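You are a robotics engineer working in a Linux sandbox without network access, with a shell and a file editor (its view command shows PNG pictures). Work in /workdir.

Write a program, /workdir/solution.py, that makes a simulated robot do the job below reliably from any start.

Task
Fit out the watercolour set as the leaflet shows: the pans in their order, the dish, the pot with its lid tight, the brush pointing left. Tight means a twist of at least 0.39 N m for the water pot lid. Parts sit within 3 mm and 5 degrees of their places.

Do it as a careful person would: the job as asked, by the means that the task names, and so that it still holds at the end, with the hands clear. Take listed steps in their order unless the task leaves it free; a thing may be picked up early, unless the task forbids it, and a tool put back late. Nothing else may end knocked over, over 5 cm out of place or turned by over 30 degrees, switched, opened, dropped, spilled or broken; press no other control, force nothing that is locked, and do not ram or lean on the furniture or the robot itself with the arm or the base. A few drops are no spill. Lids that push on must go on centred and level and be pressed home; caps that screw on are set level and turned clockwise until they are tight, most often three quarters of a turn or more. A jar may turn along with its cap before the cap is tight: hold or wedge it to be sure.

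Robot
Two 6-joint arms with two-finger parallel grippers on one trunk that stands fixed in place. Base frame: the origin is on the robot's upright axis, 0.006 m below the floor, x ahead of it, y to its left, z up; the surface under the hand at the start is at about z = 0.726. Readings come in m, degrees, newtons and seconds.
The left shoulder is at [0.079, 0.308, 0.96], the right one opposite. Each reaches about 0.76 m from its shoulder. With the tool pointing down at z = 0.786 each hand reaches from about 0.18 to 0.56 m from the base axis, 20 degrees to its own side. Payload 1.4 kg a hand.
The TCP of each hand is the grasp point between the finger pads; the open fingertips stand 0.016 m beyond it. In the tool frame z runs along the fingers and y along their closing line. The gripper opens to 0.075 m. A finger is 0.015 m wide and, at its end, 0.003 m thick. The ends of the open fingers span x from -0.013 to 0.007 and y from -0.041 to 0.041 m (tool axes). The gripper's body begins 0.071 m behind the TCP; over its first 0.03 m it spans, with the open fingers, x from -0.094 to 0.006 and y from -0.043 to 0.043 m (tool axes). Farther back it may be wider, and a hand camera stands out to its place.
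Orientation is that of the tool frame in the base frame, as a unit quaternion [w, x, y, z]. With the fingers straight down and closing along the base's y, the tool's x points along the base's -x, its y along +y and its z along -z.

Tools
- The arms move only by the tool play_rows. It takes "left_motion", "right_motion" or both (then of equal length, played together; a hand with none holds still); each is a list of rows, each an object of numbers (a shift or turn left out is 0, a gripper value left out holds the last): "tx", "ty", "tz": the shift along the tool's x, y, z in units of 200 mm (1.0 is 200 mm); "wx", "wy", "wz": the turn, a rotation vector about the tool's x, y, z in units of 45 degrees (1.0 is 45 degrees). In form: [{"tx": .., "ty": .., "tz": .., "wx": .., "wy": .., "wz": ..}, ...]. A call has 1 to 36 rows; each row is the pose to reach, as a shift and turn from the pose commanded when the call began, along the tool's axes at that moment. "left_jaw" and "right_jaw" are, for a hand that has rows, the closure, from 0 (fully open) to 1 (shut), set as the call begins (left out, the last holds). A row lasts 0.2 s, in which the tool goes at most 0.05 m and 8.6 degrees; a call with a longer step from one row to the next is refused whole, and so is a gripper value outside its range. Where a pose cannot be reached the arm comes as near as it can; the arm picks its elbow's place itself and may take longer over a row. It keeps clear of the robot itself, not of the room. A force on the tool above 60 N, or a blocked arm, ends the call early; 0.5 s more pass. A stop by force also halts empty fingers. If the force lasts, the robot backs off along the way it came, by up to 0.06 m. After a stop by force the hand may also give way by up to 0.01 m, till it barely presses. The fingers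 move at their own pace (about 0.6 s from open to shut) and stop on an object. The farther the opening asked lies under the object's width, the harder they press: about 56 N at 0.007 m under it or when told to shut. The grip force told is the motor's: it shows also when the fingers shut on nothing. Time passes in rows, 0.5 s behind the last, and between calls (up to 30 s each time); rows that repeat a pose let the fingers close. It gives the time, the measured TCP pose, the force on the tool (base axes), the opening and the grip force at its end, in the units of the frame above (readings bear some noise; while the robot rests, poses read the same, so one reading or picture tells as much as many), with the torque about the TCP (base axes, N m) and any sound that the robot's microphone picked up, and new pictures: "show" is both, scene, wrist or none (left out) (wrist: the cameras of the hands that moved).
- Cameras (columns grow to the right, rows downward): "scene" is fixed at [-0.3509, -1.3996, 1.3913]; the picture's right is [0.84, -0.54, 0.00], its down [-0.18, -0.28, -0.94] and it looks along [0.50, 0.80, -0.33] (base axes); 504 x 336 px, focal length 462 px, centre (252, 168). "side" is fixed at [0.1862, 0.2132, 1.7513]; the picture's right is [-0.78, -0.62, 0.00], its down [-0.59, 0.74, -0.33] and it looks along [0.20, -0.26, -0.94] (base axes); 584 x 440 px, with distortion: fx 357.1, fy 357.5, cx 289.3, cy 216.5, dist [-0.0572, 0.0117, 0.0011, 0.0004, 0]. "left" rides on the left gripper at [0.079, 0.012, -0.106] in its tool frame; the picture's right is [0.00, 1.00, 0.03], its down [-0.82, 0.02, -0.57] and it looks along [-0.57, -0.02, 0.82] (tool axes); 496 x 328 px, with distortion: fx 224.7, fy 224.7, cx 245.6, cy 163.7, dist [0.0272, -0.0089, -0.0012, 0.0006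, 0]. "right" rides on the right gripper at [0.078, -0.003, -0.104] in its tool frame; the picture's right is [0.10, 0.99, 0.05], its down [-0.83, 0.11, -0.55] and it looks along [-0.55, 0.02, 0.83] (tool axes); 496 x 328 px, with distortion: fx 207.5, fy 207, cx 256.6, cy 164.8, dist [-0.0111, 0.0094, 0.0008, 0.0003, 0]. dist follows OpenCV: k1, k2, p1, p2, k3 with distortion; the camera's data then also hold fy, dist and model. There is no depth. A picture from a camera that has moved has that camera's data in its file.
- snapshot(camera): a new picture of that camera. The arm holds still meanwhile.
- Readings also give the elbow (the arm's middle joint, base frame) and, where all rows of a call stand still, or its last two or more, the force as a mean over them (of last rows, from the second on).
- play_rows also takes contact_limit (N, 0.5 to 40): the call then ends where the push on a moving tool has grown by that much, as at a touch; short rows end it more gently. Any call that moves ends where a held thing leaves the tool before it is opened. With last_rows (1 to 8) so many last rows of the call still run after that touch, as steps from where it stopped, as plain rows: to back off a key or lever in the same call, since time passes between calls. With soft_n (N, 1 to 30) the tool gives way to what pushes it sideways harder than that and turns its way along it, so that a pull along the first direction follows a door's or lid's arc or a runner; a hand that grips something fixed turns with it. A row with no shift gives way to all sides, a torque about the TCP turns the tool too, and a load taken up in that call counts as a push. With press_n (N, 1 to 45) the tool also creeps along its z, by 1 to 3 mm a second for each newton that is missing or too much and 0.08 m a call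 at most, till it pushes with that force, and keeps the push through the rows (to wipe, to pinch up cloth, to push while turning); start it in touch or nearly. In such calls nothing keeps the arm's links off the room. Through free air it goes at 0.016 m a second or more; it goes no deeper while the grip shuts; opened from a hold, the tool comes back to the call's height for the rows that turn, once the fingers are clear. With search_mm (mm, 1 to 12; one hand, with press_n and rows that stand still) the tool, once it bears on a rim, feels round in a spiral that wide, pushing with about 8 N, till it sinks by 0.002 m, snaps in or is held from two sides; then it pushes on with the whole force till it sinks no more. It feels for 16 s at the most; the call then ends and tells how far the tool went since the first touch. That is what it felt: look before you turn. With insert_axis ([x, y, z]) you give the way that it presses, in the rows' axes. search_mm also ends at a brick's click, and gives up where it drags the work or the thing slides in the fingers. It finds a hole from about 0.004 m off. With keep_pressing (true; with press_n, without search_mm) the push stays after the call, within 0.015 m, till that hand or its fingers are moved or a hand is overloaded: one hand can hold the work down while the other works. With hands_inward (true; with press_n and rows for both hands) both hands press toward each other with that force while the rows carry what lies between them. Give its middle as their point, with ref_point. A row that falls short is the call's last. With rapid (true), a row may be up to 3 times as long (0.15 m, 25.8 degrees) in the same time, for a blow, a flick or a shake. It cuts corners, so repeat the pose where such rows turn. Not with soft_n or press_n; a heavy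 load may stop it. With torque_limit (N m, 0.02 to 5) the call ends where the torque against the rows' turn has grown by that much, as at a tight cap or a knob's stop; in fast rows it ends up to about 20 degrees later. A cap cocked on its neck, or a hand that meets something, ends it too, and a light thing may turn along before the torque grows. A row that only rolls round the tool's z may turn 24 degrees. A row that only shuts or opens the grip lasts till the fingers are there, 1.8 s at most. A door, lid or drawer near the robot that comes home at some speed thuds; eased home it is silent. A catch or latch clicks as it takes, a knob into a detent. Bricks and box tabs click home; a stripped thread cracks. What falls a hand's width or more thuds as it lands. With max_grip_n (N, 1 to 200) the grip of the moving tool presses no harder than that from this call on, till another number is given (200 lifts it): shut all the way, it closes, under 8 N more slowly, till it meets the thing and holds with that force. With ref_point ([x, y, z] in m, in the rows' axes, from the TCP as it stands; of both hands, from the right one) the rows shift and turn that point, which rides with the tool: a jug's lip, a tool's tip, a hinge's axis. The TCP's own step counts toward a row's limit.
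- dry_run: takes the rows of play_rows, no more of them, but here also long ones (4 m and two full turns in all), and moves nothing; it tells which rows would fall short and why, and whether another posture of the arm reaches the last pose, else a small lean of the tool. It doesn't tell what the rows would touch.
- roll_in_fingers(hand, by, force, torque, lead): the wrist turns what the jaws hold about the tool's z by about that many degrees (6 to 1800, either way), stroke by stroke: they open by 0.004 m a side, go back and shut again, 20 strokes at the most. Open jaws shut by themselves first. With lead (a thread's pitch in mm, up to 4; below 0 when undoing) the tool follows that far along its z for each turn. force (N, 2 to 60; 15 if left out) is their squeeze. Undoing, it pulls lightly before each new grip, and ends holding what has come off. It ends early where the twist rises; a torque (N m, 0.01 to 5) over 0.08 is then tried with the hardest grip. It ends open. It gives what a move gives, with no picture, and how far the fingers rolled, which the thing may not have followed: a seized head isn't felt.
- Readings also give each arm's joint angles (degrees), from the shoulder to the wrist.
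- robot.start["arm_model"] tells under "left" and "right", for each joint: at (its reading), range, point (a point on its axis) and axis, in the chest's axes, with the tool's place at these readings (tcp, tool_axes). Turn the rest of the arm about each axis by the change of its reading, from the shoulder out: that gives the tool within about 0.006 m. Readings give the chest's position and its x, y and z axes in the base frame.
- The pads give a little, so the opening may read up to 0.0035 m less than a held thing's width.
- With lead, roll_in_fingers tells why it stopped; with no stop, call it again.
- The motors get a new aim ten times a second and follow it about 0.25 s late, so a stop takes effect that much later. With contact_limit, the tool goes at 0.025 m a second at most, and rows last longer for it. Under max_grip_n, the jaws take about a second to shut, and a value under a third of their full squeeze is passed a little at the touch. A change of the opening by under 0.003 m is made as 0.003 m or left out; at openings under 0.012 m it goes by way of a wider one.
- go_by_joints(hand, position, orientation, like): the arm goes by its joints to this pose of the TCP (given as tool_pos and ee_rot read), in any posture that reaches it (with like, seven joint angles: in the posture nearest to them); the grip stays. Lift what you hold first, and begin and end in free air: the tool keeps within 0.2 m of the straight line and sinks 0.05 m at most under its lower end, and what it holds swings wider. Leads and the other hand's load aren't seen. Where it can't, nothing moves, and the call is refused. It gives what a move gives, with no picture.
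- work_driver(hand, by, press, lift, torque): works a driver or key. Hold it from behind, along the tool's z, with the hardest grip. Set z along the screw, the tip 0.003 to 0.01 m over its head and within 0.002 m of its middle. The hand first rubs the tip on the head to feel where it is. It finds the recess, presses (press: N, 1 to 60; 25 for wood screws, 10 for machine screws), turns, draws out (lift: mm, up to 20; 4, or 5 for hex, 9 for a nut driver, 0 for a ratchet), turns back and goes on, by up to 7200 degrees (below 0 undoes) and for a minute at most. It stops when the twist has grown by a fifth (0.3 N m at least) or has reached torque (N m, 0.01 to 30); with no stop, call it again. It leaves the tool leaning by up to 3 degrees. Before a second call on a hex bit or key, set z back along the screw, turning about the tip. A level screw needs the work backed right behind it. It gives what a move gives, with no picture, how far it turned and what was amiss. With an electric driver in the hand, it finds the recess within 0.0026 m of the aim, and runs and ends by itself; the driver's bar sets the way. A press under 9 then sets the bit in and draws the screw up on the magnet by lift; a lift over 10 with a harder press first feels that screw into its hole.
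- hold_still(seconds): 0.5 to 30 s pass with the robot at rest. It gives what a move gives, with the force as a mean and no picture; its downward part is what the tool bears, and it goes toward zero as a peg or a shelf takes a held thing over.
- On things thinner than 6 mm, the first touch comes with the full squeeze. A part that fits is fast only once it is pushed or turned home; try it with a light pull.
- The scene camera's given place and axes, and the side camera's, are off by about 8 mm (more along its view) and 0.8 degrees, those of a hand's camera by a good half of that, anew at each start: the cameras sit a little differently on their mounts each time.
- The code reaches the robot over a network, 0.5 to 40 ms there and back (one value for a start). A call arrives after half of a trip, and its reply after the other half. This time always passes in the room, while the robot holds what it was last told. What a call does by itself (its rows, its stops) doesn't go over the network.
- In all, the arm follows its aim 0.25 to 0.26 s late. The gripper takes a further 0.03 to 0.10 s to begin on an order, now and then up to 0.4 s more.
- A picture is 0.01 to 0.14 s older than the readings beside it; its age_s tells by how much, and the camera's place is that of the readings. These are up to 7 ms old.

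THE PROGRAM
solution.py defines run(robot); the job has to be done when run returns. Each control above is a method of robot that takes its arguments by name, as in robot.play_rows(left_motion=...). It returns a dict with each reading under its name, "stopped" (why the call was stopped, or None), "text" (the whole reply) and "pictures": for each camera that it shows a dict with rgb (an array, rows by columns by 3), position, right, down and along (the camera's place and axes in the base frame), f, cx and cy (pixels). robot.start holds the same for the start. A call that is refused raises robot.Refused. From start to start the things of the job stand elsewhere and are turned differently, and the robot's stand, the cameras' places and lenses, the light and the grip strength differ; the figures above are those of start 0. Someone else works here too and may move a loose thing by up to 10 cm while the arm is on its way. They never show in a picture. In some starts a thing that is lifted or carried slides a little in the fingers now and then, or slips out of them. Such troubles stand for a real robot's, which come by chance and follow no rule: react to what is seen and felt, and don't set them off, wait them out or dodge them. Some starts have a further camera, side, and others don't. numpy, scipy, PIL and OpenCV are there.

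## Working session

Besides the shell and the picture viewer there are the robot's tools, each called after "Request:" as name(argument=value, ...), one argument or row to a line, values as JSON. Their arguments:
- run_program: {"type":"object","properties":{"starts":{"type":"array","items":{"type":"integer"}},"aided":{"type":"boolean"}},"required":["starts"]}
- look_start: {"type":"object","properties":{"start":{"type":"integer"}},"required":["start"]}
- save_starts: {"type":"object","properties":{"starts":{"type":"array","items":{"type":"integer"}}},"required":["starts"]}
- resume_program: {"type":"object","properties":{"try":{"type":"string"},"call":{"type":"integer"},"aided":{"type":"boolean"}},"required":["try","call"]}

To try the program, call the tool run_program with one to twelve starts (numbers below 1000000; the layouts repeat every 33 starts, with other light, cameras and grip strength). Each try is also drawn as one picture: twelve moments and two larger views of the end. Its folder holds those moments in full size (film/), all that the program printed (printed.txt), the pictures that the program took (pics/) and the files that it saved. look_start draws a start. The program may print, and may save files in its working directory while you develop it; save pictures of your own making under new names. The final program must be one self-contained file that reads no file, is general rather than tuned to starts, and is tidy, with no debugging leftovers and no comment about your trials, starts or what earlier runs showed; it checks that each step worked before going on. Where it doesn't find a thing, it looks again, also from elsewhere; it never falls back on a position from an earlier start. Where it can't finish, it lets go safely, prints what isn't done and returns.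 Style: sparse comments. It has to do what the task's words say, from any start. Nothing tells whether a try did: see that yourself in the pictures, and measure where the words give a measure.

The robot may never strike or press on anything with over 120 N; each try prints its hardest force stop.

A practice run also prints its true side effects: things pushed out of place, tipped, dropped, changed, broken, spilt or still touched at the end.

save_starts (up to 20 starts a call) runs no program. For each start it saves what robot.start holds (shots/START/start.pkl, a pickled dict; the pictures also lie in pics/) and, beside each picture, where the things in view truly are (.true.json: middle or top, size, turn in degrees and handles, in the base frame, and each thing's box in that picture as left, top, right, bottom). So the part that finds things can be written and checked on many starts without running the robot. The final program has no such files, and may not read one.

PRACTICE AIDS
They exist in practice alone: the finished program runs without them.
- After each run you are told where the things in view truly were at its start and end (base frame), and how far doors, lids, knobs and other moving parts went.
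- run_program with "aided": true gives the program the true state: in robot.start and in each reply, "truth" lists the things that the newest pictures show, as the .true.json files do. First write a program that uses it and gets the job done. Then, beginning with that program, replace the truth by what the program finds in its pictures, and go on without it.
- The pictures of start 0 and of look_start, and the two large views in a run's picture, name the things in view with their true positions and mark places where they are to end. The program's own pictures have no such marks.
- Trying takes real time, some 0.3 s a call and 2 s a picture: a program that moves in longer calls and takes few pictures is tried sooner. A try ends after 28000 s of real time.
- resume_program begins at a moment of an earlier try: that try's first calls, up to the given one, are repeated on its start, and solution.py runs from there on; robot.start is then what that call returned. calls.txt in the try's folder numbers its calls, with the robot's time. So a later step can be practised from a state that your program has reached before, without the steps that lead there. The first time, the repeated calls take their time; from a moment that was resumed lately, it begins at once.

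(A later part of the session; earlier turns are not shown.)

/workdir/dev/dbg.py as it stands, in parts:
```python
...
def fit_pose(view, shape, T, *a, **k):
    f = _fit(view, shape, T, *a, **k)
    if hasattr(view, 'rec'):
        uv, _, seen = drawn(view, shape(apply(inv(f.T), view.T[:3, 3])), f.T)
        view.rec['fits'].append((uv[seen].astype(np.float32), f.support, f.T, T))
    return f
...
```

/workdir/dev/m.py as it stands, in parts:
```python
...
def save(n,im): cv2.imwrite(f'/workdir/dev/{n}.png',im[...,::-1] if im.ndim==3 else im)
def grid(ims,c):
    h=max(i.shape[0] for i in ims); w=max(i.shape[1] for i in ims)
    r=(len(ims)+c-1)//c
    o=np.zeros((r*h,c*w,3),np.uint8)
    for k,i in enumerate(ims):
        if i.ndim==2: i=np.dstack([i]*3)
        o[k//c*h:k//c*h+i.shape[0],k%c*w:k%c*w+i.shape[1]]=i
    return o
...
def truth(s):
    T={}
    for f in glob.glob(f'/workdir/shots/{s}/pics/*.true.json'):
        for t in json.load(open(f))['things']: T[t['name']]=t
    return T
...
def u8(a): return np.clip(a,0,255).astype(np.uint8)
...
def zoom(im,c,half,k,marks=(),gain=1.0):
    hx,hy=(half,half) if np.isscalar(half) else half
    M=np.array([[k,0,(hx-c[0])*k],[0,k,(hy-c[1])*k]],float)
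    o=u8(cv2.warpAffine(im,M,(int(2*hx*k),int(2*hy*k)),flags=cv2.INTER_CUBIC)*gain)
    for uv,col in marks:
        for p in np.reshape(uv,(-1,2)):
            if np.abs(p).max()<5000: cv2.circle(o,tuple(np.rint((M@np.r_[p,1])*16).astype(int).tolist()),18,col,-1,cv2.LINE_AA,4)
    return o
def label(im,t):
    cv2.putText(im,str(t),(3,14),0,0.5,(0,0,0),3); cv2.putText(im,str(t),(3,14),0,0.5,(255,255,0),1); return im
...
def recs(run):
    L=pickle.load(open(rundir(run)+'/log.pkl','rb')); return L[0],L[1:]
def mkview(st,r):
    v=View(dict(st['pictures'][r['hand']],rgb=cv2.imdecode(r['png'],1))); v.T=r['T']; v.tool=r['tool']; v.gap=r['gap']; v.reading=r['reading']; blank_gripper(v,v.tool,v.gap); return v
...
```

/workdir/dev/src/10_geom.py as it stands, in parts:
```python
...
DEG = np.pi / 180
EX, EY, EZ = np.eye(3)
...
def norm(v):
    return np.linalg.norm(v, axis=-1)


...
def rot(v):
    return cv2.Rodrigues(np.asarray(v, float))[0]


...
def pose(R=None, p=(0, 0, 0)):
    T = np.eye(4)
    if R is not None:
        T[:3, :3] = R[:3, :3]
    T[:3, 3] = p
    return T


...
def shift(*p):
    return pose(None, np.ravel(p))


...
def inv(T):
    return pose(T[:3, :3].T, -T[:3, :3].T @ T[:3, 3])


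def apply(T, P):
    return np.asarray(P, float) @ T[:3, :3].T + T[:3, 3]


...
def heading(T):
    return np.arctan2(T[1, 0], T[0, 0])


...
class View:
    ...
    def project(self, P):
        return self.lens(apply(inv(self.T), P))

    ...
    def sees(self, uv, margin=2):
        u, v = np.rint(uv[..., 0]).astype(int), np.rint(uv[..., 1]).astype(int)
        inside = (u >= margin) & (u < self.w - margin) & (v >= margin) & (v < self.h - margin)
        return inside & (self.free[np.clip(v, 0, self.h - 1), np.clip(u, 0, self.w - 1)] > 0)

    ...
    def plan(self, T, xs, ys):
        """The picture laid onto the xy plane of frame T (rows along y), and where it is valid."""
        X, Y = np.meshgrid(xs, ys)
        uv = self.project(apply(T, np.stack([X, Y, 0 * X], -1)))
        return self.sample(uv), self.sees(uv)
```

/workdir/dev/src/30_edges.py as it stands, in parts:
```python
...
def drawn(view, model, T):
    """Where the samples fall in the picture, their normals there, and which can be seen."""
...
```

Request:
run_program(
  starts=[0,1,2,3,4,5,6,7,9,10],
  aided=true,
)

```text
start 0: the program ran to its end; ended at 95 s after 94 calls; force stops 0; side effects: none; picture: runs/010_start0/film.png
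truly, at the start (base frame, m): walnut paint holder middle [0.452, -0.096, 0.752], turned -30.0 degrees; yellow paint pan middle [0.483, 0.063, 0.742], turned -14.0 degrees; orange paint pan middle [0.331, 0.147, 0.733], turned -95.0 degrees; red paint pan middle [0.659, 0.109, 0.742], turned 133.0 degrees; purple paint pan middle [0.641, 0.049, 0.742], turned 85.0 degrees; blue paint pan middle [0.552, 0.119, 0.742], turned 126.0 degrees; green paint pan middle [0.567, 0.055, 0.742], turned 85.0 degrees; brown paint pan middle [0.344, 0.085, 0.733], turned 156.0 degrees; black paint pan middle [0.559, 0.182, 0.742], turned 38.0 degrees; mixing dish middle [0.415, -0.289, 0.741], turned -68.0 degrees; water pot middle [0.386, -0.424, 0.75], turned -176.0 degrees; red paint brush middle [0.638, -0.337, 0.749], turned 85.0 degrees; water pot lid middle [0.546, -0.369, 0.741], turned 166.0 degrees; watercolour work board middle [0.561, -0.112, 0.738], turned -95.0 degrees; small blue t-shirt middle [0.596, -0.587, 0.761], its own corners (two of the hem, then the upper outer ends) [[0.528, -0.58, 0.728], [0.584, -0.584, 0.728], [0.617, -0.682, 0.728], [0.545, -0.5, 0.732]], the middle of its top edge [0.687, -0.599, 0.728], 21% lying open
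truly, at the end (base frame, m): walnut paint holder middle [0.452, -0.096, 0.752], turned -30.0 degrees; yellow paint pan middle [0.483, 0.063, 0.742], turned -14.0 degrees; orange paint pan middle [0.331, 0.147, 0.733], turned -95.0 degrees; red paint pan middle [0.659, 0.109, 0.742], turned 133.0 degrees; purple paint pan middle [0.641, 0.049, 0.742], turned 85.0 degrees; blue paint pan middle [0.552, 0.119, 0.742], turned 126.0 degrees; green paint pan middle [0.567, 0.055, 0.742], turned 85.0 degrees; brown paint pan middle [0.344, 0.085, 0.733], turned 156.0 degrees; black paint pan middle [0.559, 0.182, 0.742], turned 38.0 degrees; mixing dish middle [0.415, -0.289, 0.741], turned -68.0 degrees; water pot middle [0.386, -0.424, 0.75], turned -176.0 degrees; red paint brush middle [0.638, -0.337, 0.749], turned 85.0 degrees; water pot lid middle [0.546, -0.369, 0.741], turned 166.0 degrees; small blue t-shirt middle [0.596, -0.587, 0.761], its own corners (two of the hem, then the upper outer ends) [[0.528, -0.58, 0.728], [0.584, -0.584, 0.728], [0.617, -0.682, 0.728], [0.545, -0.5, 0.732]], the middle of its top edge [0.687, -0.599, 0.728], 21% lying open; small packing board middle [0.429, -0.537, 0.574], turned -95.0 degrees

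start 1: the program ran to its end; ended at 92 s after 94 calls; force stops 0; side effects: none; picture: runs/010_start1/film.png
truly, at the start (base frame, m): walnut paint holder middle [0.335, -0.125, 0.745], turned -88.0 degrees; yellow paint pan middle [0.56, 0.079, 0.737], turned -107.0 degrees; orange paint pan middle [0.41, 0.249, 0.729], turned -175.0 degrees; red paint pan middle [0.494, 0.005, 0.737], turned 90.0 degrees; purple paint pan middle [0.307, 0.07, 0.729], turned 17.0 degrees; blue paint pan middle [0.57, 0.009, 0.737], turned -125.0 degrees; green paint pan middle [0.478, 0.18, 0.737], turned -145.0 degrees; brown paint pan middle [0.399, 0.147, 0.734], turned -59.0 degrees; black paint pan middle [0.497, 0.086, 0.737], turned -50.0 degrees; mixing dish middle [0.362, -0.333, 0.739], turned -116.0 degrees; water pot middle [0.295, -0.422, 0.745], turned 32.0 degrees; red paint brush middle [0.547, -0.384, 0.745], turned -100.0 degrees; water pot lid middle [0.45, -0.408, 0.736], turned 64.0 degrees; watercolour work board middle [0.487, -0.149, 0.733], turned -100.0 degrees; watercolour leaflet middle [0.716, -0.267, 0.844], turned -97.0 degrees
truly, at the end (base frame, m): walnut paint holder middle [0.335, -0.125, 0.745], turned -88.0 degrees; yellow paint pan middle [0.56, 0.079, 0.737], turned -107.0 degrees; orange paint pan middle [0.41, 0.249, 0.729], turned -175.0 degrees; red paint pan middle [0.494, 0.005, 0.737], turned 90.0 degrees; purple paint pan middle [0.307, 0.07, 0.729], turned 17.0 degrees; blue paint pan middle [0.57, 0.009, 0.737], turned -125.0 degrees; green paint pan middle [0.478, 0.18, 0.737], turned -145.0 degrees; brown paint pan middle [0.399, 0.147, 0.734], turned -59.0 degrees; black paint pan middle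 [0.497, 0.086, 0.737], turned -50.0 degrees; mixing dish middle [0.362, -0.333, 0.739], turned -116.0 degrees; water pot middle [0.295, -0.422, 0.745], turned 32.0 degrees; red paint brush middle [0.547, -0.384, 0.745], turned -100.0 degrees; water pot lid middle [0.45, -0.408, 0.736], turned 64.0 degrees; small blue t-shirt middle [0.483, -0.626, 0.756], its own corners (two of the hem, then the upper outer ends) [[0.416, -0.613, 0.723], [0.472, -0.622, 0.723], [0.496, -0.723, 0.723], [0.44, -0.535, 0.727]], the middle of its top edge [0.573, -0.646, 0.723], 21% lying open; watercolour work board middle [0.487, -0.149, 0.733], turned -100.0 degrees

start 2: the program ran to its end; ended at 93 s after 92 calls; force stops 0; side effects: none; picture: runs/010_start2/film.png
truly, at the start (base frame, m): walnut paint holder middle [0.442, -0.15, 0.754], turned 168.0 degrees; yellow paint pan middle [0.621, 0.227, 0.741], turned -168.0 degrees; orange paint pan middle [0.515, 0.247, 0.735], turned -76.0 degrees; red paint pan middle [0.567, 0.12, 0.744], turned -14.0 degrees; purple paint pan middle [0.673, 0.094, 0.744], turned 90.0 degrees; blue paint pan middle [0.693, 0.044, 0.744], turned 134.0 degrees; green paint pan middle [0.528, 0.074, 0.744], turned 161.0 degrees; brown paint pan middle [0.626, 0.121, 0.744], turned 159.0 degrees; black paint pan middle [0.583, 0.048, 0.744], turned 170.0 degrees; mixing dish middle [0.389, -0.326, 0.742], turned 179.0 degrees; water pot middle [0.409, -0.401, 0.761], turned -54.0 degrees; red paint brush middle [0.628, -0.366, 0.752], turned 78.0 degrees; water pot lid middle [0.52, -0.362, 0.743], turned -36.0 degrees; watercolour work board middle [0.577, -0.124, 0.74], turned -102.0 degrees; small blue t-shirt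 middle [0.554, -0.6, 0.763], its own corners (two of the hem, then the upper outer ends) [[0.487, -0.585, 0.73], [0.542, -0.596, 0.73], [0.563, -0.698, 0.73], [0.514, -0.508, 0.734]], the middle of its top edge [0.643, -0.624, 0.73], 21% lying open
truly, at the end (base frame, m): walnut paint holder middle [0.442, -0.15, 0.754], turned 168.0 degrees; yellow paint pan middle [0.621, 0.227, 0.741], turned -168.0 degrees; orange paint pan middle [0.515, 0.247, 0.735], turned -76.0 degrees; red paint pan middle [0.567, 0.12, 0.744], turned -14.0 degrees; purple paint pan middle [0.673, 0.094, 0.744], turned 90.0 degrees; blue paint pan middle [0.693, 0.044, 0.744], turned 134.0 degrees; green paint pan middle [0.528, 0.074, 0.744], turned 161.0 degrees; brown paint pan middle [0.626, 0.121, 0.744], turned 159.0 degrees; black paint pan middle [0.583, 0.048, 0.744], turned 170.0 degrees; mixing dish middle [0.389, -0.326, 0.742], turned 179.0 degrees; water pot middle [0.409, -0.401, 0.761], turned -54.0 degrees; red paint brush middle [0.628, -0.366, 0.752], turned 78.0 degrees; water pot lid middle [0.52, -0.362, 0.743], turned -36.0 degrees; small blue t-shirt middle [0.554, -0.6, 0.763], its own corners (two of the hem, then the upper outer ends) [[0.487, -0.585, 0.73], [0.542, -0.596, 0.73], [0.563, -0.698, 0.73], [0.514, -0.508, 0.734]], the middle of its top edge [0.643, -0.624, 0.73], 21% lying open; watercolour work board middle [0.577, -0.124, 0.74], turned -102.0 degrees

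start 3: the program ran to its end; ended at 96 s after 94 calls; force stops 0; side effects: none; picture: runs/010_start3/film.png
truly, at the start (base frame, m): walnut paint holder middle [0.447, -0.086, 0.745], turned -180.0 degrees; yellow paint pan middle [0.632, 0.231, 0.735], turned 78.0 degrees; orange paint pan middle [0.502, 0.294, 0.726], turned 90.0 degrees; red paint pan middle [0.716, 0.198, 0.735], turned 64.0 degrees; purple paint pan middle [0.672, 0.065, 0.735], turned -131.0 degrees; blue paint pan middle [0.579, 0.158, 0.735], turned 107.0 degrees; green paint pan middle [0.514, 0.097, 0.735], turned 118.0 degrees; brown paint pan middle [0.508, 0.166, 0.735], turned -122.0 degrees; black paint pan middle [0.589, 0.106, 0.735], turned -137.0 degrees; mixing dish middle [0.404, -0.247, 0.736], turned 113.0 degrees; water pot middle [0.398, -0.365, 0.751], turned -120.0 degrees; red paint brush middle [0.594, -0.312, 0.743], turned -104.0 degrees; water pot lid middle [0.511, -0.32, 0.734], turned 129.0 degrees; watercolour work board middle [0.551, -0.075, 0.731], turned -104.0 degrees; watercolour leaflet middle [0.775, -0.177, 0.851], turned -105.0 degrees; small blue t-shirt middle [0.513, -0.55, 0.754], its own corners (two of the hem, then the upper outer ends) [[0.447, -0.533, 0.721], [0.502, -0.546, 0.721], [0.519, -0.648, 0.721], [0.476, -0.456, 0.725]], the middle of its top edge [0.601, -0.577, 0.721], 21% lying open
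truly, at the end (base frame, m): walnut paint holder middle [0.447, -0.086, 0.745], turned -180.0 degrees; yellow paint pan middle [0.632, 0.231, 0.735], turned 78.0 degrees; orange paint pan middle [0.502, 0.294, 0.726], turned 90.0 degrees; red paint pan middle [0.716, 0.198, 0.735], turned 64.0 degrees; purple paint pan middle [0.672, 0.065, 0.735], turned -131.0 degrees; blue paint pan middle [0.579, 0.158, 0.735], turned 107.0 degrees; green paint pan middle [0.514, 0.097, 0.735], turned 118.0 degrees; brown paint pan middle [0.508, 0.166, 0.735], turned -122.0 degrees; black paint pan middle [0.589, 0.106, 0.735], turned -137.0 degrees; mixing dish middle [0.404, -0.247, 0.736], turned 113.0 degrees; water pot middle [0.398, -0.365, 0.751], turned -120.0 degrees; red paint brush middle [0.594, -0.312, 0.743], turned -104.0 degrees; water pot lid middle [0.511, -0.32, 0.734], turned 129.0 degrees; small blue t-shirt middle [0.513, -0.55, 0.754], its own corners (two of the hem, then the upper outer ends) [[0.447, -0.533, 0.721], [0.502, -0.546, 0.721], [0.519, -0.648, 0.721], [0.476, -0.456, 0.725]], the middle of its top edge [0.601, -0.577, 0.721], 21% lying open

start 4: the program ran to its end; ended at 97 s after 94 calls; force stops 0; side effects: none; picture: runs/010_start4/film.png
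truly, at the start (base frame, m): walnut paint holder middle [0.432, -0.092, 0.736], turned 81.0 degrees; yellow paint pan middle [0.571, 0.28, 0.717], turned 97.0 degrees; orange paint pan middle [0.376, 0.277, 0.717], turned -90.0 degrees; red paint pan middle [0.571, 0.065, 0.726], turned -136.0 degrees; purple paint pan middle [0.591, 0.189, 0.726], turned -63.0 degrees; blue paint pan middle [0.405, 0.17, 0.726], turned -51.0 degrees; green paint pan middle [0.51, 0.149, 0.726], turned -68.0 degrees; brown paint pan middle [0.401, 0.095, 0.726], turned -177.0 degrees; black paint pan middle [0.507, 0.081, 0.726], turned 154.0 degrees; mixing dish middle [0.376, -0.325, 0.727], turned 108.0 degrees; water pot middle [0.44, -0.409, 0.743], turned 57.0 degrees; red paint brush middle [0.593, -0.323, 0.734], turned 88.0 degrees; water pot lid middle [0.508, -0.388, 0.725], turned 16.0 degrees; watercolour work board middle [0.499, -0.093, 0.722], turned -92.0 degrees; watercolour leaflet middle [0.733, -0.212, 0.833], turned -93.0 degrees
truly, at the end (base frame, m): walnut paint holder middle [0.432, -0.092, 0.736], turned 81.0 degrees; yellow paint pan middle [0.571, 0.28, 0.717], turned 97.0 degrees; orange paint pan middle [0.376, 0.277, 0.717], turned -90.0 degrees; red paint pan middle [0.571, 0.065, 0.726], turned -136.0 degrees; purple paint pan middle [0.591, 0.189, 0.726], turned -63.0 degrees; blue paint pan middle [0.405, 0.17, 0.726], turned -51.0 degrees; green paint pan middle [0.51, 0.149, 0.726], turned -68.0 degrees; brown paint pan middle [0.401, 0.095, 0.726], turned -177.0 degrees; black paint pan middle [0.507, 0.081, 0.726], turned 154.0 degrees; mixing dish middle [0.376, -0.325, 0.727], turned 108.0 degrees; water pot middle [0.44, -0.409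, 0.743], turned 57.0 degrees; red paint brush middle [0.593, -0.323, 0.734], turned 88.0 degrees; water pot lid middle [0.508, -0.388, 0.725], turned 16.0 degrees; small blue t-shirt middle [0.562, -0.558, 0.744], its own corners (two of the hem, then the upper outer ends) [[0.494, -0.555, 0.712], [0.55, -0.556, 0.711], [0.589, -0.652, 0.711], [0.506, -0.474, 0.716]], the middle of its top edge [0.654, -0.565, 0.712], 21% lying open; watercolour work board middle [0.499, -0.093, 0.722], turned -92.0 degrees

start 5: the program ran to its end; ended at 97 s after 94 calls; force stops 0; side effects: none; picture: runs/010_start5/film.png
truly, at the start (base frame, m): walnut paint holder middle [0.466, 0.124, 0.744], turned -82.0 degrees; yellow paint pan middle [0.552, 0.53, 0.726], turned -13.0 degrees; orange paint pan middle [0.188, 0.36, 0.726], turned -161.0 degrees; red paint pan middle [0.541, 0.347, 0.734], turned -142.0 degrees; purple paint pan middle [0.304, 0.268, 0.726], turned -140.0 degrees; blue paint pan middle [0.456, 0.394, 0.734], turned 125.0 degrees; green paint pan middle [0.474, 0.313, 0.734], turned -20.0 degrees; brown paint pan middle [0.321, 0.406, 0.726], turned -169.0 degrees; black paint pan middle [0.537, 0.427, 0.734], turned -120.0 degrees; mixing dish middle [0.407, -0.073, 0.736], turned 120.0 degrees; water pot middle [0.441, -0.16, 0.751], turned -3.0 degrees; red paint brush middle [0.621, -0.05, 0.742], turned 97.0 degrees; water pot lid middle [0.534, -0.103, 0.733], turned 109.0 degrees; watercolour work board middle [0.497, 0.156, 0.73], turned -83.0 degrees
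truly, at the end (base frame, m): walnut paint holder middle [0.466, 0.124, 0.744], turned -82.0 degrees; yellow paint pan middle [0.552, 0.53, 0.726], turned -13.0 degrees; orange paint pan middle [0.188, 0.36, 0.726], turned -161.0 degrees; red paint pan middle [0.541, 0.347, 0.734], turned -142.0 degrees; purple paint pan middle [0.304, 0.268, 0.726], turned -140.0 degrees; blue paint pan middle [0.456, 0.394, 0.734], turned 125.0 degrees; green paint pan middle [0.474, 0.313, 0.734], turned -20.0 degrees; brown paint pan middle [0.321, 0.406, 0.726], turned -169.0 degrees; black paint pan middle [0.537, 0.427, 0.734], turned -120.0 degrees; mixing dish middle [0.407, -0.073, 0.736], turned 120.0 degrees; water pot middle [0.441, -0.16, 0.751], turned -3.0 degrees; red paint brush middle [0.621, -0.05, 0.742], turned 97.0 degrees; water pot lid middle [0.534, -0.103, 0.733], turned 109.0 degrees; watercolour work board middle [0.497, 0.156, 0.73], turned -83.0 degrees; small blue t-shirt middle [0.63, -0.301, 0.753], its own corners (two of the hem, then the upper outer ends) [[0.562, -0.309, 0.72], [0.618, -0.302, 0.72], [0.671, -0.391, 0.72], [0.562, -0.227, 0.724]], the middle of its top edge [0.722, -0.295, 0.72], 21% lying open

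start 6: the program ran to its end; ended at 93 s after 94 calls; force stops 0; side effects: none; picture: runs/010_start6/film.png
truly, at the start (base frame, m): walnut paint holder middle [0.497, -0.059, 0.756], turned -168.0 degrees; yellow paint pan middle [0.425, 0.139, 0.745], turned 144.0 degrees; orange paint pan middle [0.398, 0.232, 0.745], turned -43.0 degrees; red paint pan middle [0.612, 0.104, 0.745], turned -28.0 degrees; purple paint pan middle [0.519, 0.11, 0.745], turned -90.0 degrees; blue paint pan middle [0.57, 0.159, 0.745], turned -43.0 degrees; green paint pan middle [0.531, 0.253, 0.745], turned -34.0 degrees; brown paint pan middle [0.561, 0.209, 0.745], turned -67.0 degrees; black paint pan middle [0.466, 0.067, 0.745], turned 154.0 degrees; mixing dish middle [0.467, -0.313, 0.744], turned -101.0 degrees; water pot middle [0.567, -0.408, 0.763], turned -12.0 degrees; red paint brush middle [0.714, -0.291, 0.754], turned 101.0 degrees; water pot lid middle [0.649, -0.318, 0.744], turned -94.0 degrees; watercolour work board middle [0.567, -0.081, 0.741], turned -79.0 degrees
truly, at the end (base frame, m): walnut paint holder middle [0.497, -0.059, 0.756], turned -168.0 degrees; yellow paint pan middle [0.425, 0.139, 0.745], turned 144.0 degrees; orange paint pan middle [0.398, 0.232, 0.745], turned -43.0 degrees; red paint pan middle [0.612, 0.104, 0.745], turned -28.0 degrees; purple paint pan middle [0.519, 0.11, 0.745], turned -90.0 degrees; blue paint pan middle [0.57, 0.159, 0.745], turned -43.0 degrees; green paint pan middle [0.531, 0.253, 0.745], turned -34.0 degrees; brown paint pan middle [0.561, 0.209, 0.745], turned -67.0 degrees; black paint pan middle [0.466, 0.067, 0.745], turned 154.0 degrees; mixing dish middle [0.467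, -0.313, 0.744], turned -101.0 degrees; water pot middle [0.567, -0.408, 0.763], turned -12.0 degrees; red paint brush middle [0.714, -0.291, 0.754], turned 101.0 degrees; water pot lid middle [0.649, -0.318, 0.744], turned -94.0 degrees

start 7: the program ran to its end; ended at 94 s after 94 calls; force stops 0; side effects: none; picture: runs/010_start7/film.png
truly, at the start (base frame, m): walnut paint holder middle [0.39, -0.005, 0.755], turned 160.0 degrees; yellow paint pan middle [0.54, 0.324, 0.745], turned 64.0 degrees; orange paint pan middle [0.399, 0.204, 0.745], turned -93.0 degrees; red paint pan middle [0.516, 0.246, 0.745], turned -81.0 degrees; purple paint pan middle [0.51, 0.16, 0.745], turned 77.0 degrees; blue paint pan middle [0.452, 0.145, 0.745], turned 157.0 degrees; green paint pan middle [0.599, 0.237, 0.745], turned 120.0 degrees; brown paint pan middle [0.589, 0.174, 0.745], turned -168.0 degrees; black paint pan middle [0.453, 0.283, 0.745], turned 34.0 degrees; mixing dish middle [0.465, -0.231, 0.746], turned -127.0 degrees; water pot middle [0.47, -0.319, 0.762], turned -146.0 degrees; red paint brush middle [0.664, -0.238, 0.753], turned -83.0 degrees; water pot lid middle [0.595, -0.255, 0.744], turned 150.0 degrees; watercolour work board middle [0.532, -0.021, 0.74], turned -83.0 degrees
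truly, at the end (base frame, m): walnut paint holder middle [0.39, -0.005, 0.755], turned 160.0 degrees; yellow paint pan middle [0.54, 0.324, 0.745], turned 64.0 degrees; orange paint pan middle [0.399, 0.204, 0.745], turned -93.0 degrees; red paint pan middle [0.516, 0.246, 0.745], turned -81.0 degrees; purple paint pan middle [0.51, 0.16, 0.745], turned 77.0 degrees; blue paint pan middle [0.452, 0.145, 0.745], turned 157.0 degrees; green paint pan middle [0.599, 0.237, 0.745], turned 120.0 degrees; brown paint pan middle [0.589, 0.174, 0.745], turned -168.0 degrees; black paint pan middle [0.453, 0.283, 0.745], turned 34.0 degrees; mixing dish middle [0.465, -0.231, 0.746], turned -127.0 degrees; water pot middle [0.47, -0.319, 0.762], turned -146.0 degrees; red paint brush middle [0.664, -0.238, 0.753], turned -83.0 degrees; water pot lid middle [0.595, -0.255, 0.744], turned 150.0 degrees; small blue t-shirt middle [0.678, -0.482, 0.763], its own corners (two of the hem, then the upper outer ends) [[0.611, -0.491, 0.73], [0.667, -0.483, 0.73], [0.721, -0.571, 0.73], [0.61, -0.409, 0.734]], the middle of its top edge [0.77, -0.474, 0.73], 21% lying open

start 9: the program ran to its end; ended at 95 s after 94 calls; force stops 0; side effects: none; picture: runs/010_start9/film.png
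truly, at the start (base frame, m): walnut paint holder middle [0.51, -0.08, 0.754], turned 71.0 degrees; yellow paint pan middle [0.621, 0.319, 0.735], turned -138.0 degrees; orange paint pan middle [0.502, 0.348, 0.735], turned -12.0 degrees; red paint pan middle [0.598, 0.189, 0.744], turned -31.0 degrees; purple paint pan middle [0.389, 0.171, 0.735], turned -109.0 degrees; blue paint pan middle [0.574, 0.139, 0.744], turned -109.0 degrees; green paint pan middle [0.664, 0.211, 0.744], turned 82.0 degrees; brown paint pan middle [0.328, 0.226, 0.735], turned 88.0 degrees; black paint pan middle [0.65, 0.133, 0.744], turned -94.0 degrees; mixing dish middle [0.4, -0.227, 0.746], turned 115.0 degrees; water pot middle [0.387, -0.387, 0.752], turned -86.0 degrees; red paint brush middle [0.589, -0.284, 0.752], turned 77.0 degrees; water pot lid middle [0.468, -0.298, 0.743], turned -77.0 degrees; watercolour work board middle [0.543, -0.041, 0.74], turned -103.0 degrees
truly, at the end (base frame, m): walnut paint holder middle [0.51, -0.08, 0.754], turned 71.0 degrees; yellow paint pan middle [0.621, 0.319, 0.735], turned -138.0 degrees; orange paint pan middle [0.502, 0.348, 0.735], turned -12.0 degrees; red paint pan middle [0.598, 0.189, 0.744], turned -31.0 degrees; purple paint pan middle [0.389, 0.171, 0.735], turned -109.0 degrees; blue paint pan middle [0.574, 0.139, 0.744], turned -109.0 degrees; green paint pan middle [0.664, 0.211, 0.744], turned 82.0 degrees; brown paint pan middle [0.328, 0.226, 0.735], turned 88.0 degrees; black paint pan middle [0.65, 0.133, 0.744], turned -94.0 degrees; mixing dish middle [0.4, -0.227, 0.746], turned 115.0 degrees; water pot middle [0.387, -0.387, 0.752], turned -86.0 degrees; red paint brush middle [0.589, -0.284,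 0.752], turned 77.0 degrees; water pot lid middle [0.468, -0.298, 0.743], turned -77.0 degrees; small blue t-shirt middle [0.509, -0.516, 0.763], its own corners (two of the hem, then the upper outer ends) [[0.443, -0.5, 0.73], [0.497, -0.513, 0.729], [0.516, -0.614, 0.729], [0.471, -0.423, 0.734]], the middle of its top edge [0.597, -0.543, 0.73], 21% lying open

start 10: the program ran to its end; ended at 97 s after 94 calls; force stops 0; side effects: none; picture: runs/010_start10/film.png
truly, at the start (base frame, m): walnut paint holder middle [0.541, 0.049, 0.742], turned 16.0 degrees; yellow paint pan middle [0.522, 0.272, 0.731], turned -102.0 degrees; orange paint pan middle [0.379, 0.393, 0.722], turned 139.0 degrees; red paint pan middle [0.577, 0.301, 0.731], turned -115.0 degrees; purple paint pan middle [0.37, 0.158, 0.722], turned -18.0 degrees; blue paint pan middle [0.61, 0.201, 0.731], turned -17.0 degrees; green paint pan middle [0.443, 0.275, 0.731], turned -5.0 degrees; brown paint pan middle [0.63, 0.273, 0.731], turned 128.0 degrees; black paint pan middle [0.54, 0.179, 0.731], turned -29.0 degrees; mixing dish middle [0.53, -0.233, 0.733], turned -30.0 degrees; water pot middle [0.533, -0.307, 0.749], turned 172.0 degrees; red paint brush middle [0.713, -0.201, 0.74], turned -81.0 degrees; water pot lid middle [0.622, -0.266, 0.731], turned -5.0 degrees; watercolour work board middle [0.576, 0.014, 0.727], turned -81.0 degrees
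truly, at the end (base frame, m): walnut paint holder middle [0.541, 0.049, 0.742], turned 16.0 degrees; yellow paint pan middle [0.522, 0.272, 0.731], turned -102.0 degrees; orange paint pan middle [0.379, 0.393, 0.722], turned 139.0 degrees; red paint pan middle [0.577, 0.301, 0.731], turned -115.0 degrees; purple paint pan middle [0.37, 0.158, 0.722], turned -18.0 degrees; blue paint pan middle [0.61, 0.201, 0.731], turned -17.0 degrees; green paint pan middle [0.443, 0.275, 0.731], turned -5.0 degrees; brown paint pan middle [0.63, 0.273, 0.731], turned 128.0 degrees; black paint pan middle [0.54, 0.179, 0.731], turned -29.0 degrees; mixing dish middle [0.53, -0.233, 0.733], turned -30.0 degrees; water pot middle [0.533, -0.307, 0.749], turned 172.0 degrees; red paint brush middle [0.713, -0.201, 0.74], turned -81.0 degrees; water pot lid middle [0.622, -0.266, 0.731], turned -5.0 degrees
```

```bash
cd /workdir/runs; grep -hE "RESULT|CALL|Trace|real" 010_*/notes.txt | cut -c1-170; cd ../dev; python3 - <<'EOF'
from m import *
o=[]
for s in (1,3,4):
    st,L=recs('010_start%d'%s); t=truth(s)['watercolour leaflet']
    a=(t['yaw']+90)*DEG; lean=np.arctan2(t['size'][1],t['size'][2])
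    print(t['size'],lean/DEG)
    for lean in (27*DEG,):
      T=pose(rot(EZ*a),[*t['centre'][:2],t['foot_top_z'][0]])@shift(-t['size'][1]/2,0,0)@pose(rot(EY*lean)@np.column_stack([-EY,EZ,-EX]))
      for i in (26,42):
        v=mkview(st,L[i]); im,ok=v.plan(T,np.arange(-.24,.24,.0008),np.arange(.3,-.03,-.0008)); o.append(label(u8(im*ok[...,None]),(s,i)))
save('a',grid(o,2))
EOF
```

```text
#43 RESULT [ 1.27 3.58 -6.99] 1.1 0.63 -0.267
#43 real time 96.4 cpu 8.01
#43 RESULT [ 5.97 5.71 -7.2 ] 0.976 -1.53 -0.0208
#43 real time 85.9 cpu 7.92
#43 RESULT [-2.1 9.94 -9.5 ] 2.01 1.15 -0.647
#43 real time 92.5 cpu 6.38
#42 RESULT [-15.11 4.34 -10.49] -0.333 -1.57 -0.261
#42 real time 92.2 cpu 7.12
#43 RESULT [-4.02 9.26 -7.11] 2.16 0.702 -0.0339
#43 real time 95.6 cpu 7.58
#43 RESULT [-6.19 11.77 -6.91] 1.95 0.815 -0.592
#43 real time 94 cpu 7.85
#43 RESULT [-9.84 6.73 -8.67] 1.5 0.461 -0.621
#43 real time 88.7 cpu 7.15
#43 RESULT [-3.39 1.04 -7.29] 0.574 0.87 -0.656
#43 real time 91.4 cpu 6.78
#43 RESULT [-0.76 -5.72 -6.46] -0.479 -1.3 -0.758
#43 real time 93.6 cpu 6.9
#43 RESULT [-5.12 3.1 -4.1 ] 0.975 0.663 -1.2
#43 real time 93.3 cpu 6.3
[0.389, 0.178, 0.245] 35.99955314960454
[0.417, 0.191, 0.264] 35.88516844816483
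[0.389, 0.178, 0.245] 35.99955314960454
```

View /workdir/dev/a.png

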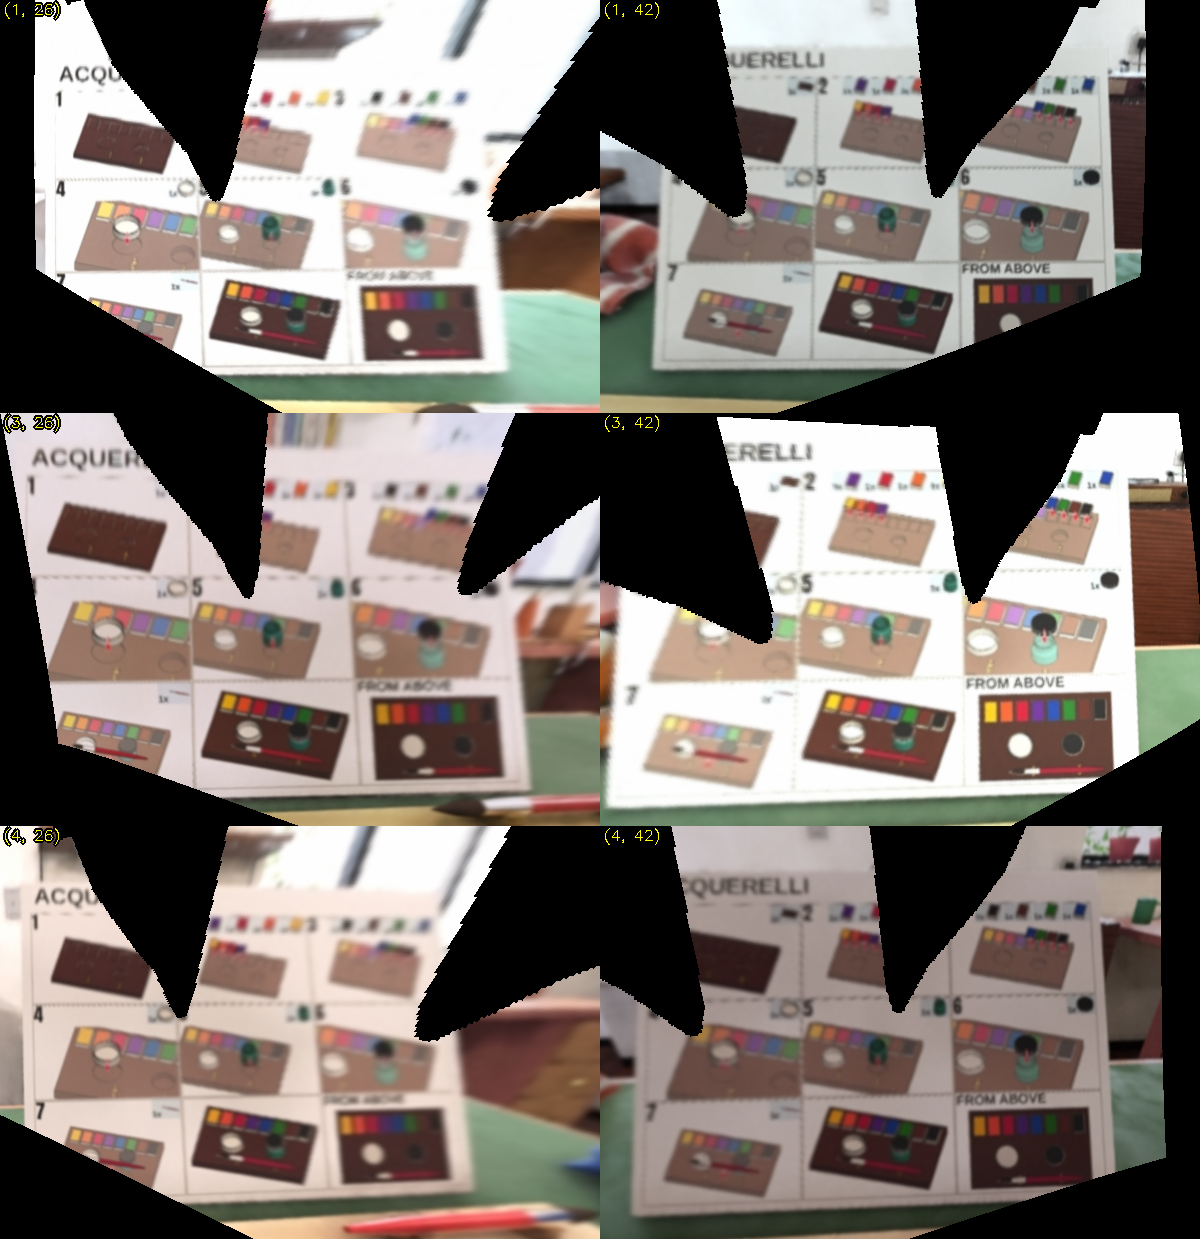

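```bash
cd /workdir/dev; cat >> m.py <<'EOF'
def aligned_truth(s,H,k):
    TT=truth(s%33); t=TT['walnut paint holder']
    A=pose(rot(EZ*heading(H)),H[:3,3])@inv(pose(rot(EZ*t['yaw']*DEG),np.array(t['centre'])+EZ*3.7*k)); out={}
    for n,t in TT.items():
        if 'size' in t: out[n]=(A@pose(rot(EZ*t['yaw']*DEG),np.array(t['centre'])+EZ*t['size'][2]/2*('brush' not in n)),t['tilt'])
    return out
EOF
cat > t.py <<'EOF'
from m import *
o=[]
for s in (0,2,3,7):
    st,L=recs('010_start%d'%s); H,k=L[0]['H'],L[0]['k']; A=aligned_truth(s,H,k); V=[mkview(st,r) for r in L]
    for n,shape in (('yellow paint pan',pan_shape),('brown paint pan',pan_shape),('mixing dish',dish_shape),('water pot',pot_shape),('water pot lid',lid_shape),('red paint brush',brush_shape)):
        T=A[n][0]; ext=np.array([[0,0,0],[.03,0,0],[-.03,0,0],[0,.03,0],[0,-.03,0]])*([3,.3,1] if 'brush' in n else 1)
        v=min([v for v in V if v.sees(v.project(apply(T,ext)),6).all()],key=lambda v:norm(v.T[:3,3]-T[:3,3]))
        f=fit_pose(v,lambda e:shape(e,k),T,U*[8,8,3,1,1,8],search=.015)
        uv=drawn(v,shape(apply(inv(f.T),v.T[:3,3]),k),f.T)[0][::4]
        z=90 if 'brush' in n else 36
        o.append(label(zoom(v.rgb,v.project(f.T[:3,3]-EZ*.01),z,140/z,[(uv,(255,0,255))]),'%d %.2f'%(s,f.support)))
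save('a',grid(o,6))
EOF
python3 t.py
```

```text
(no output)
```

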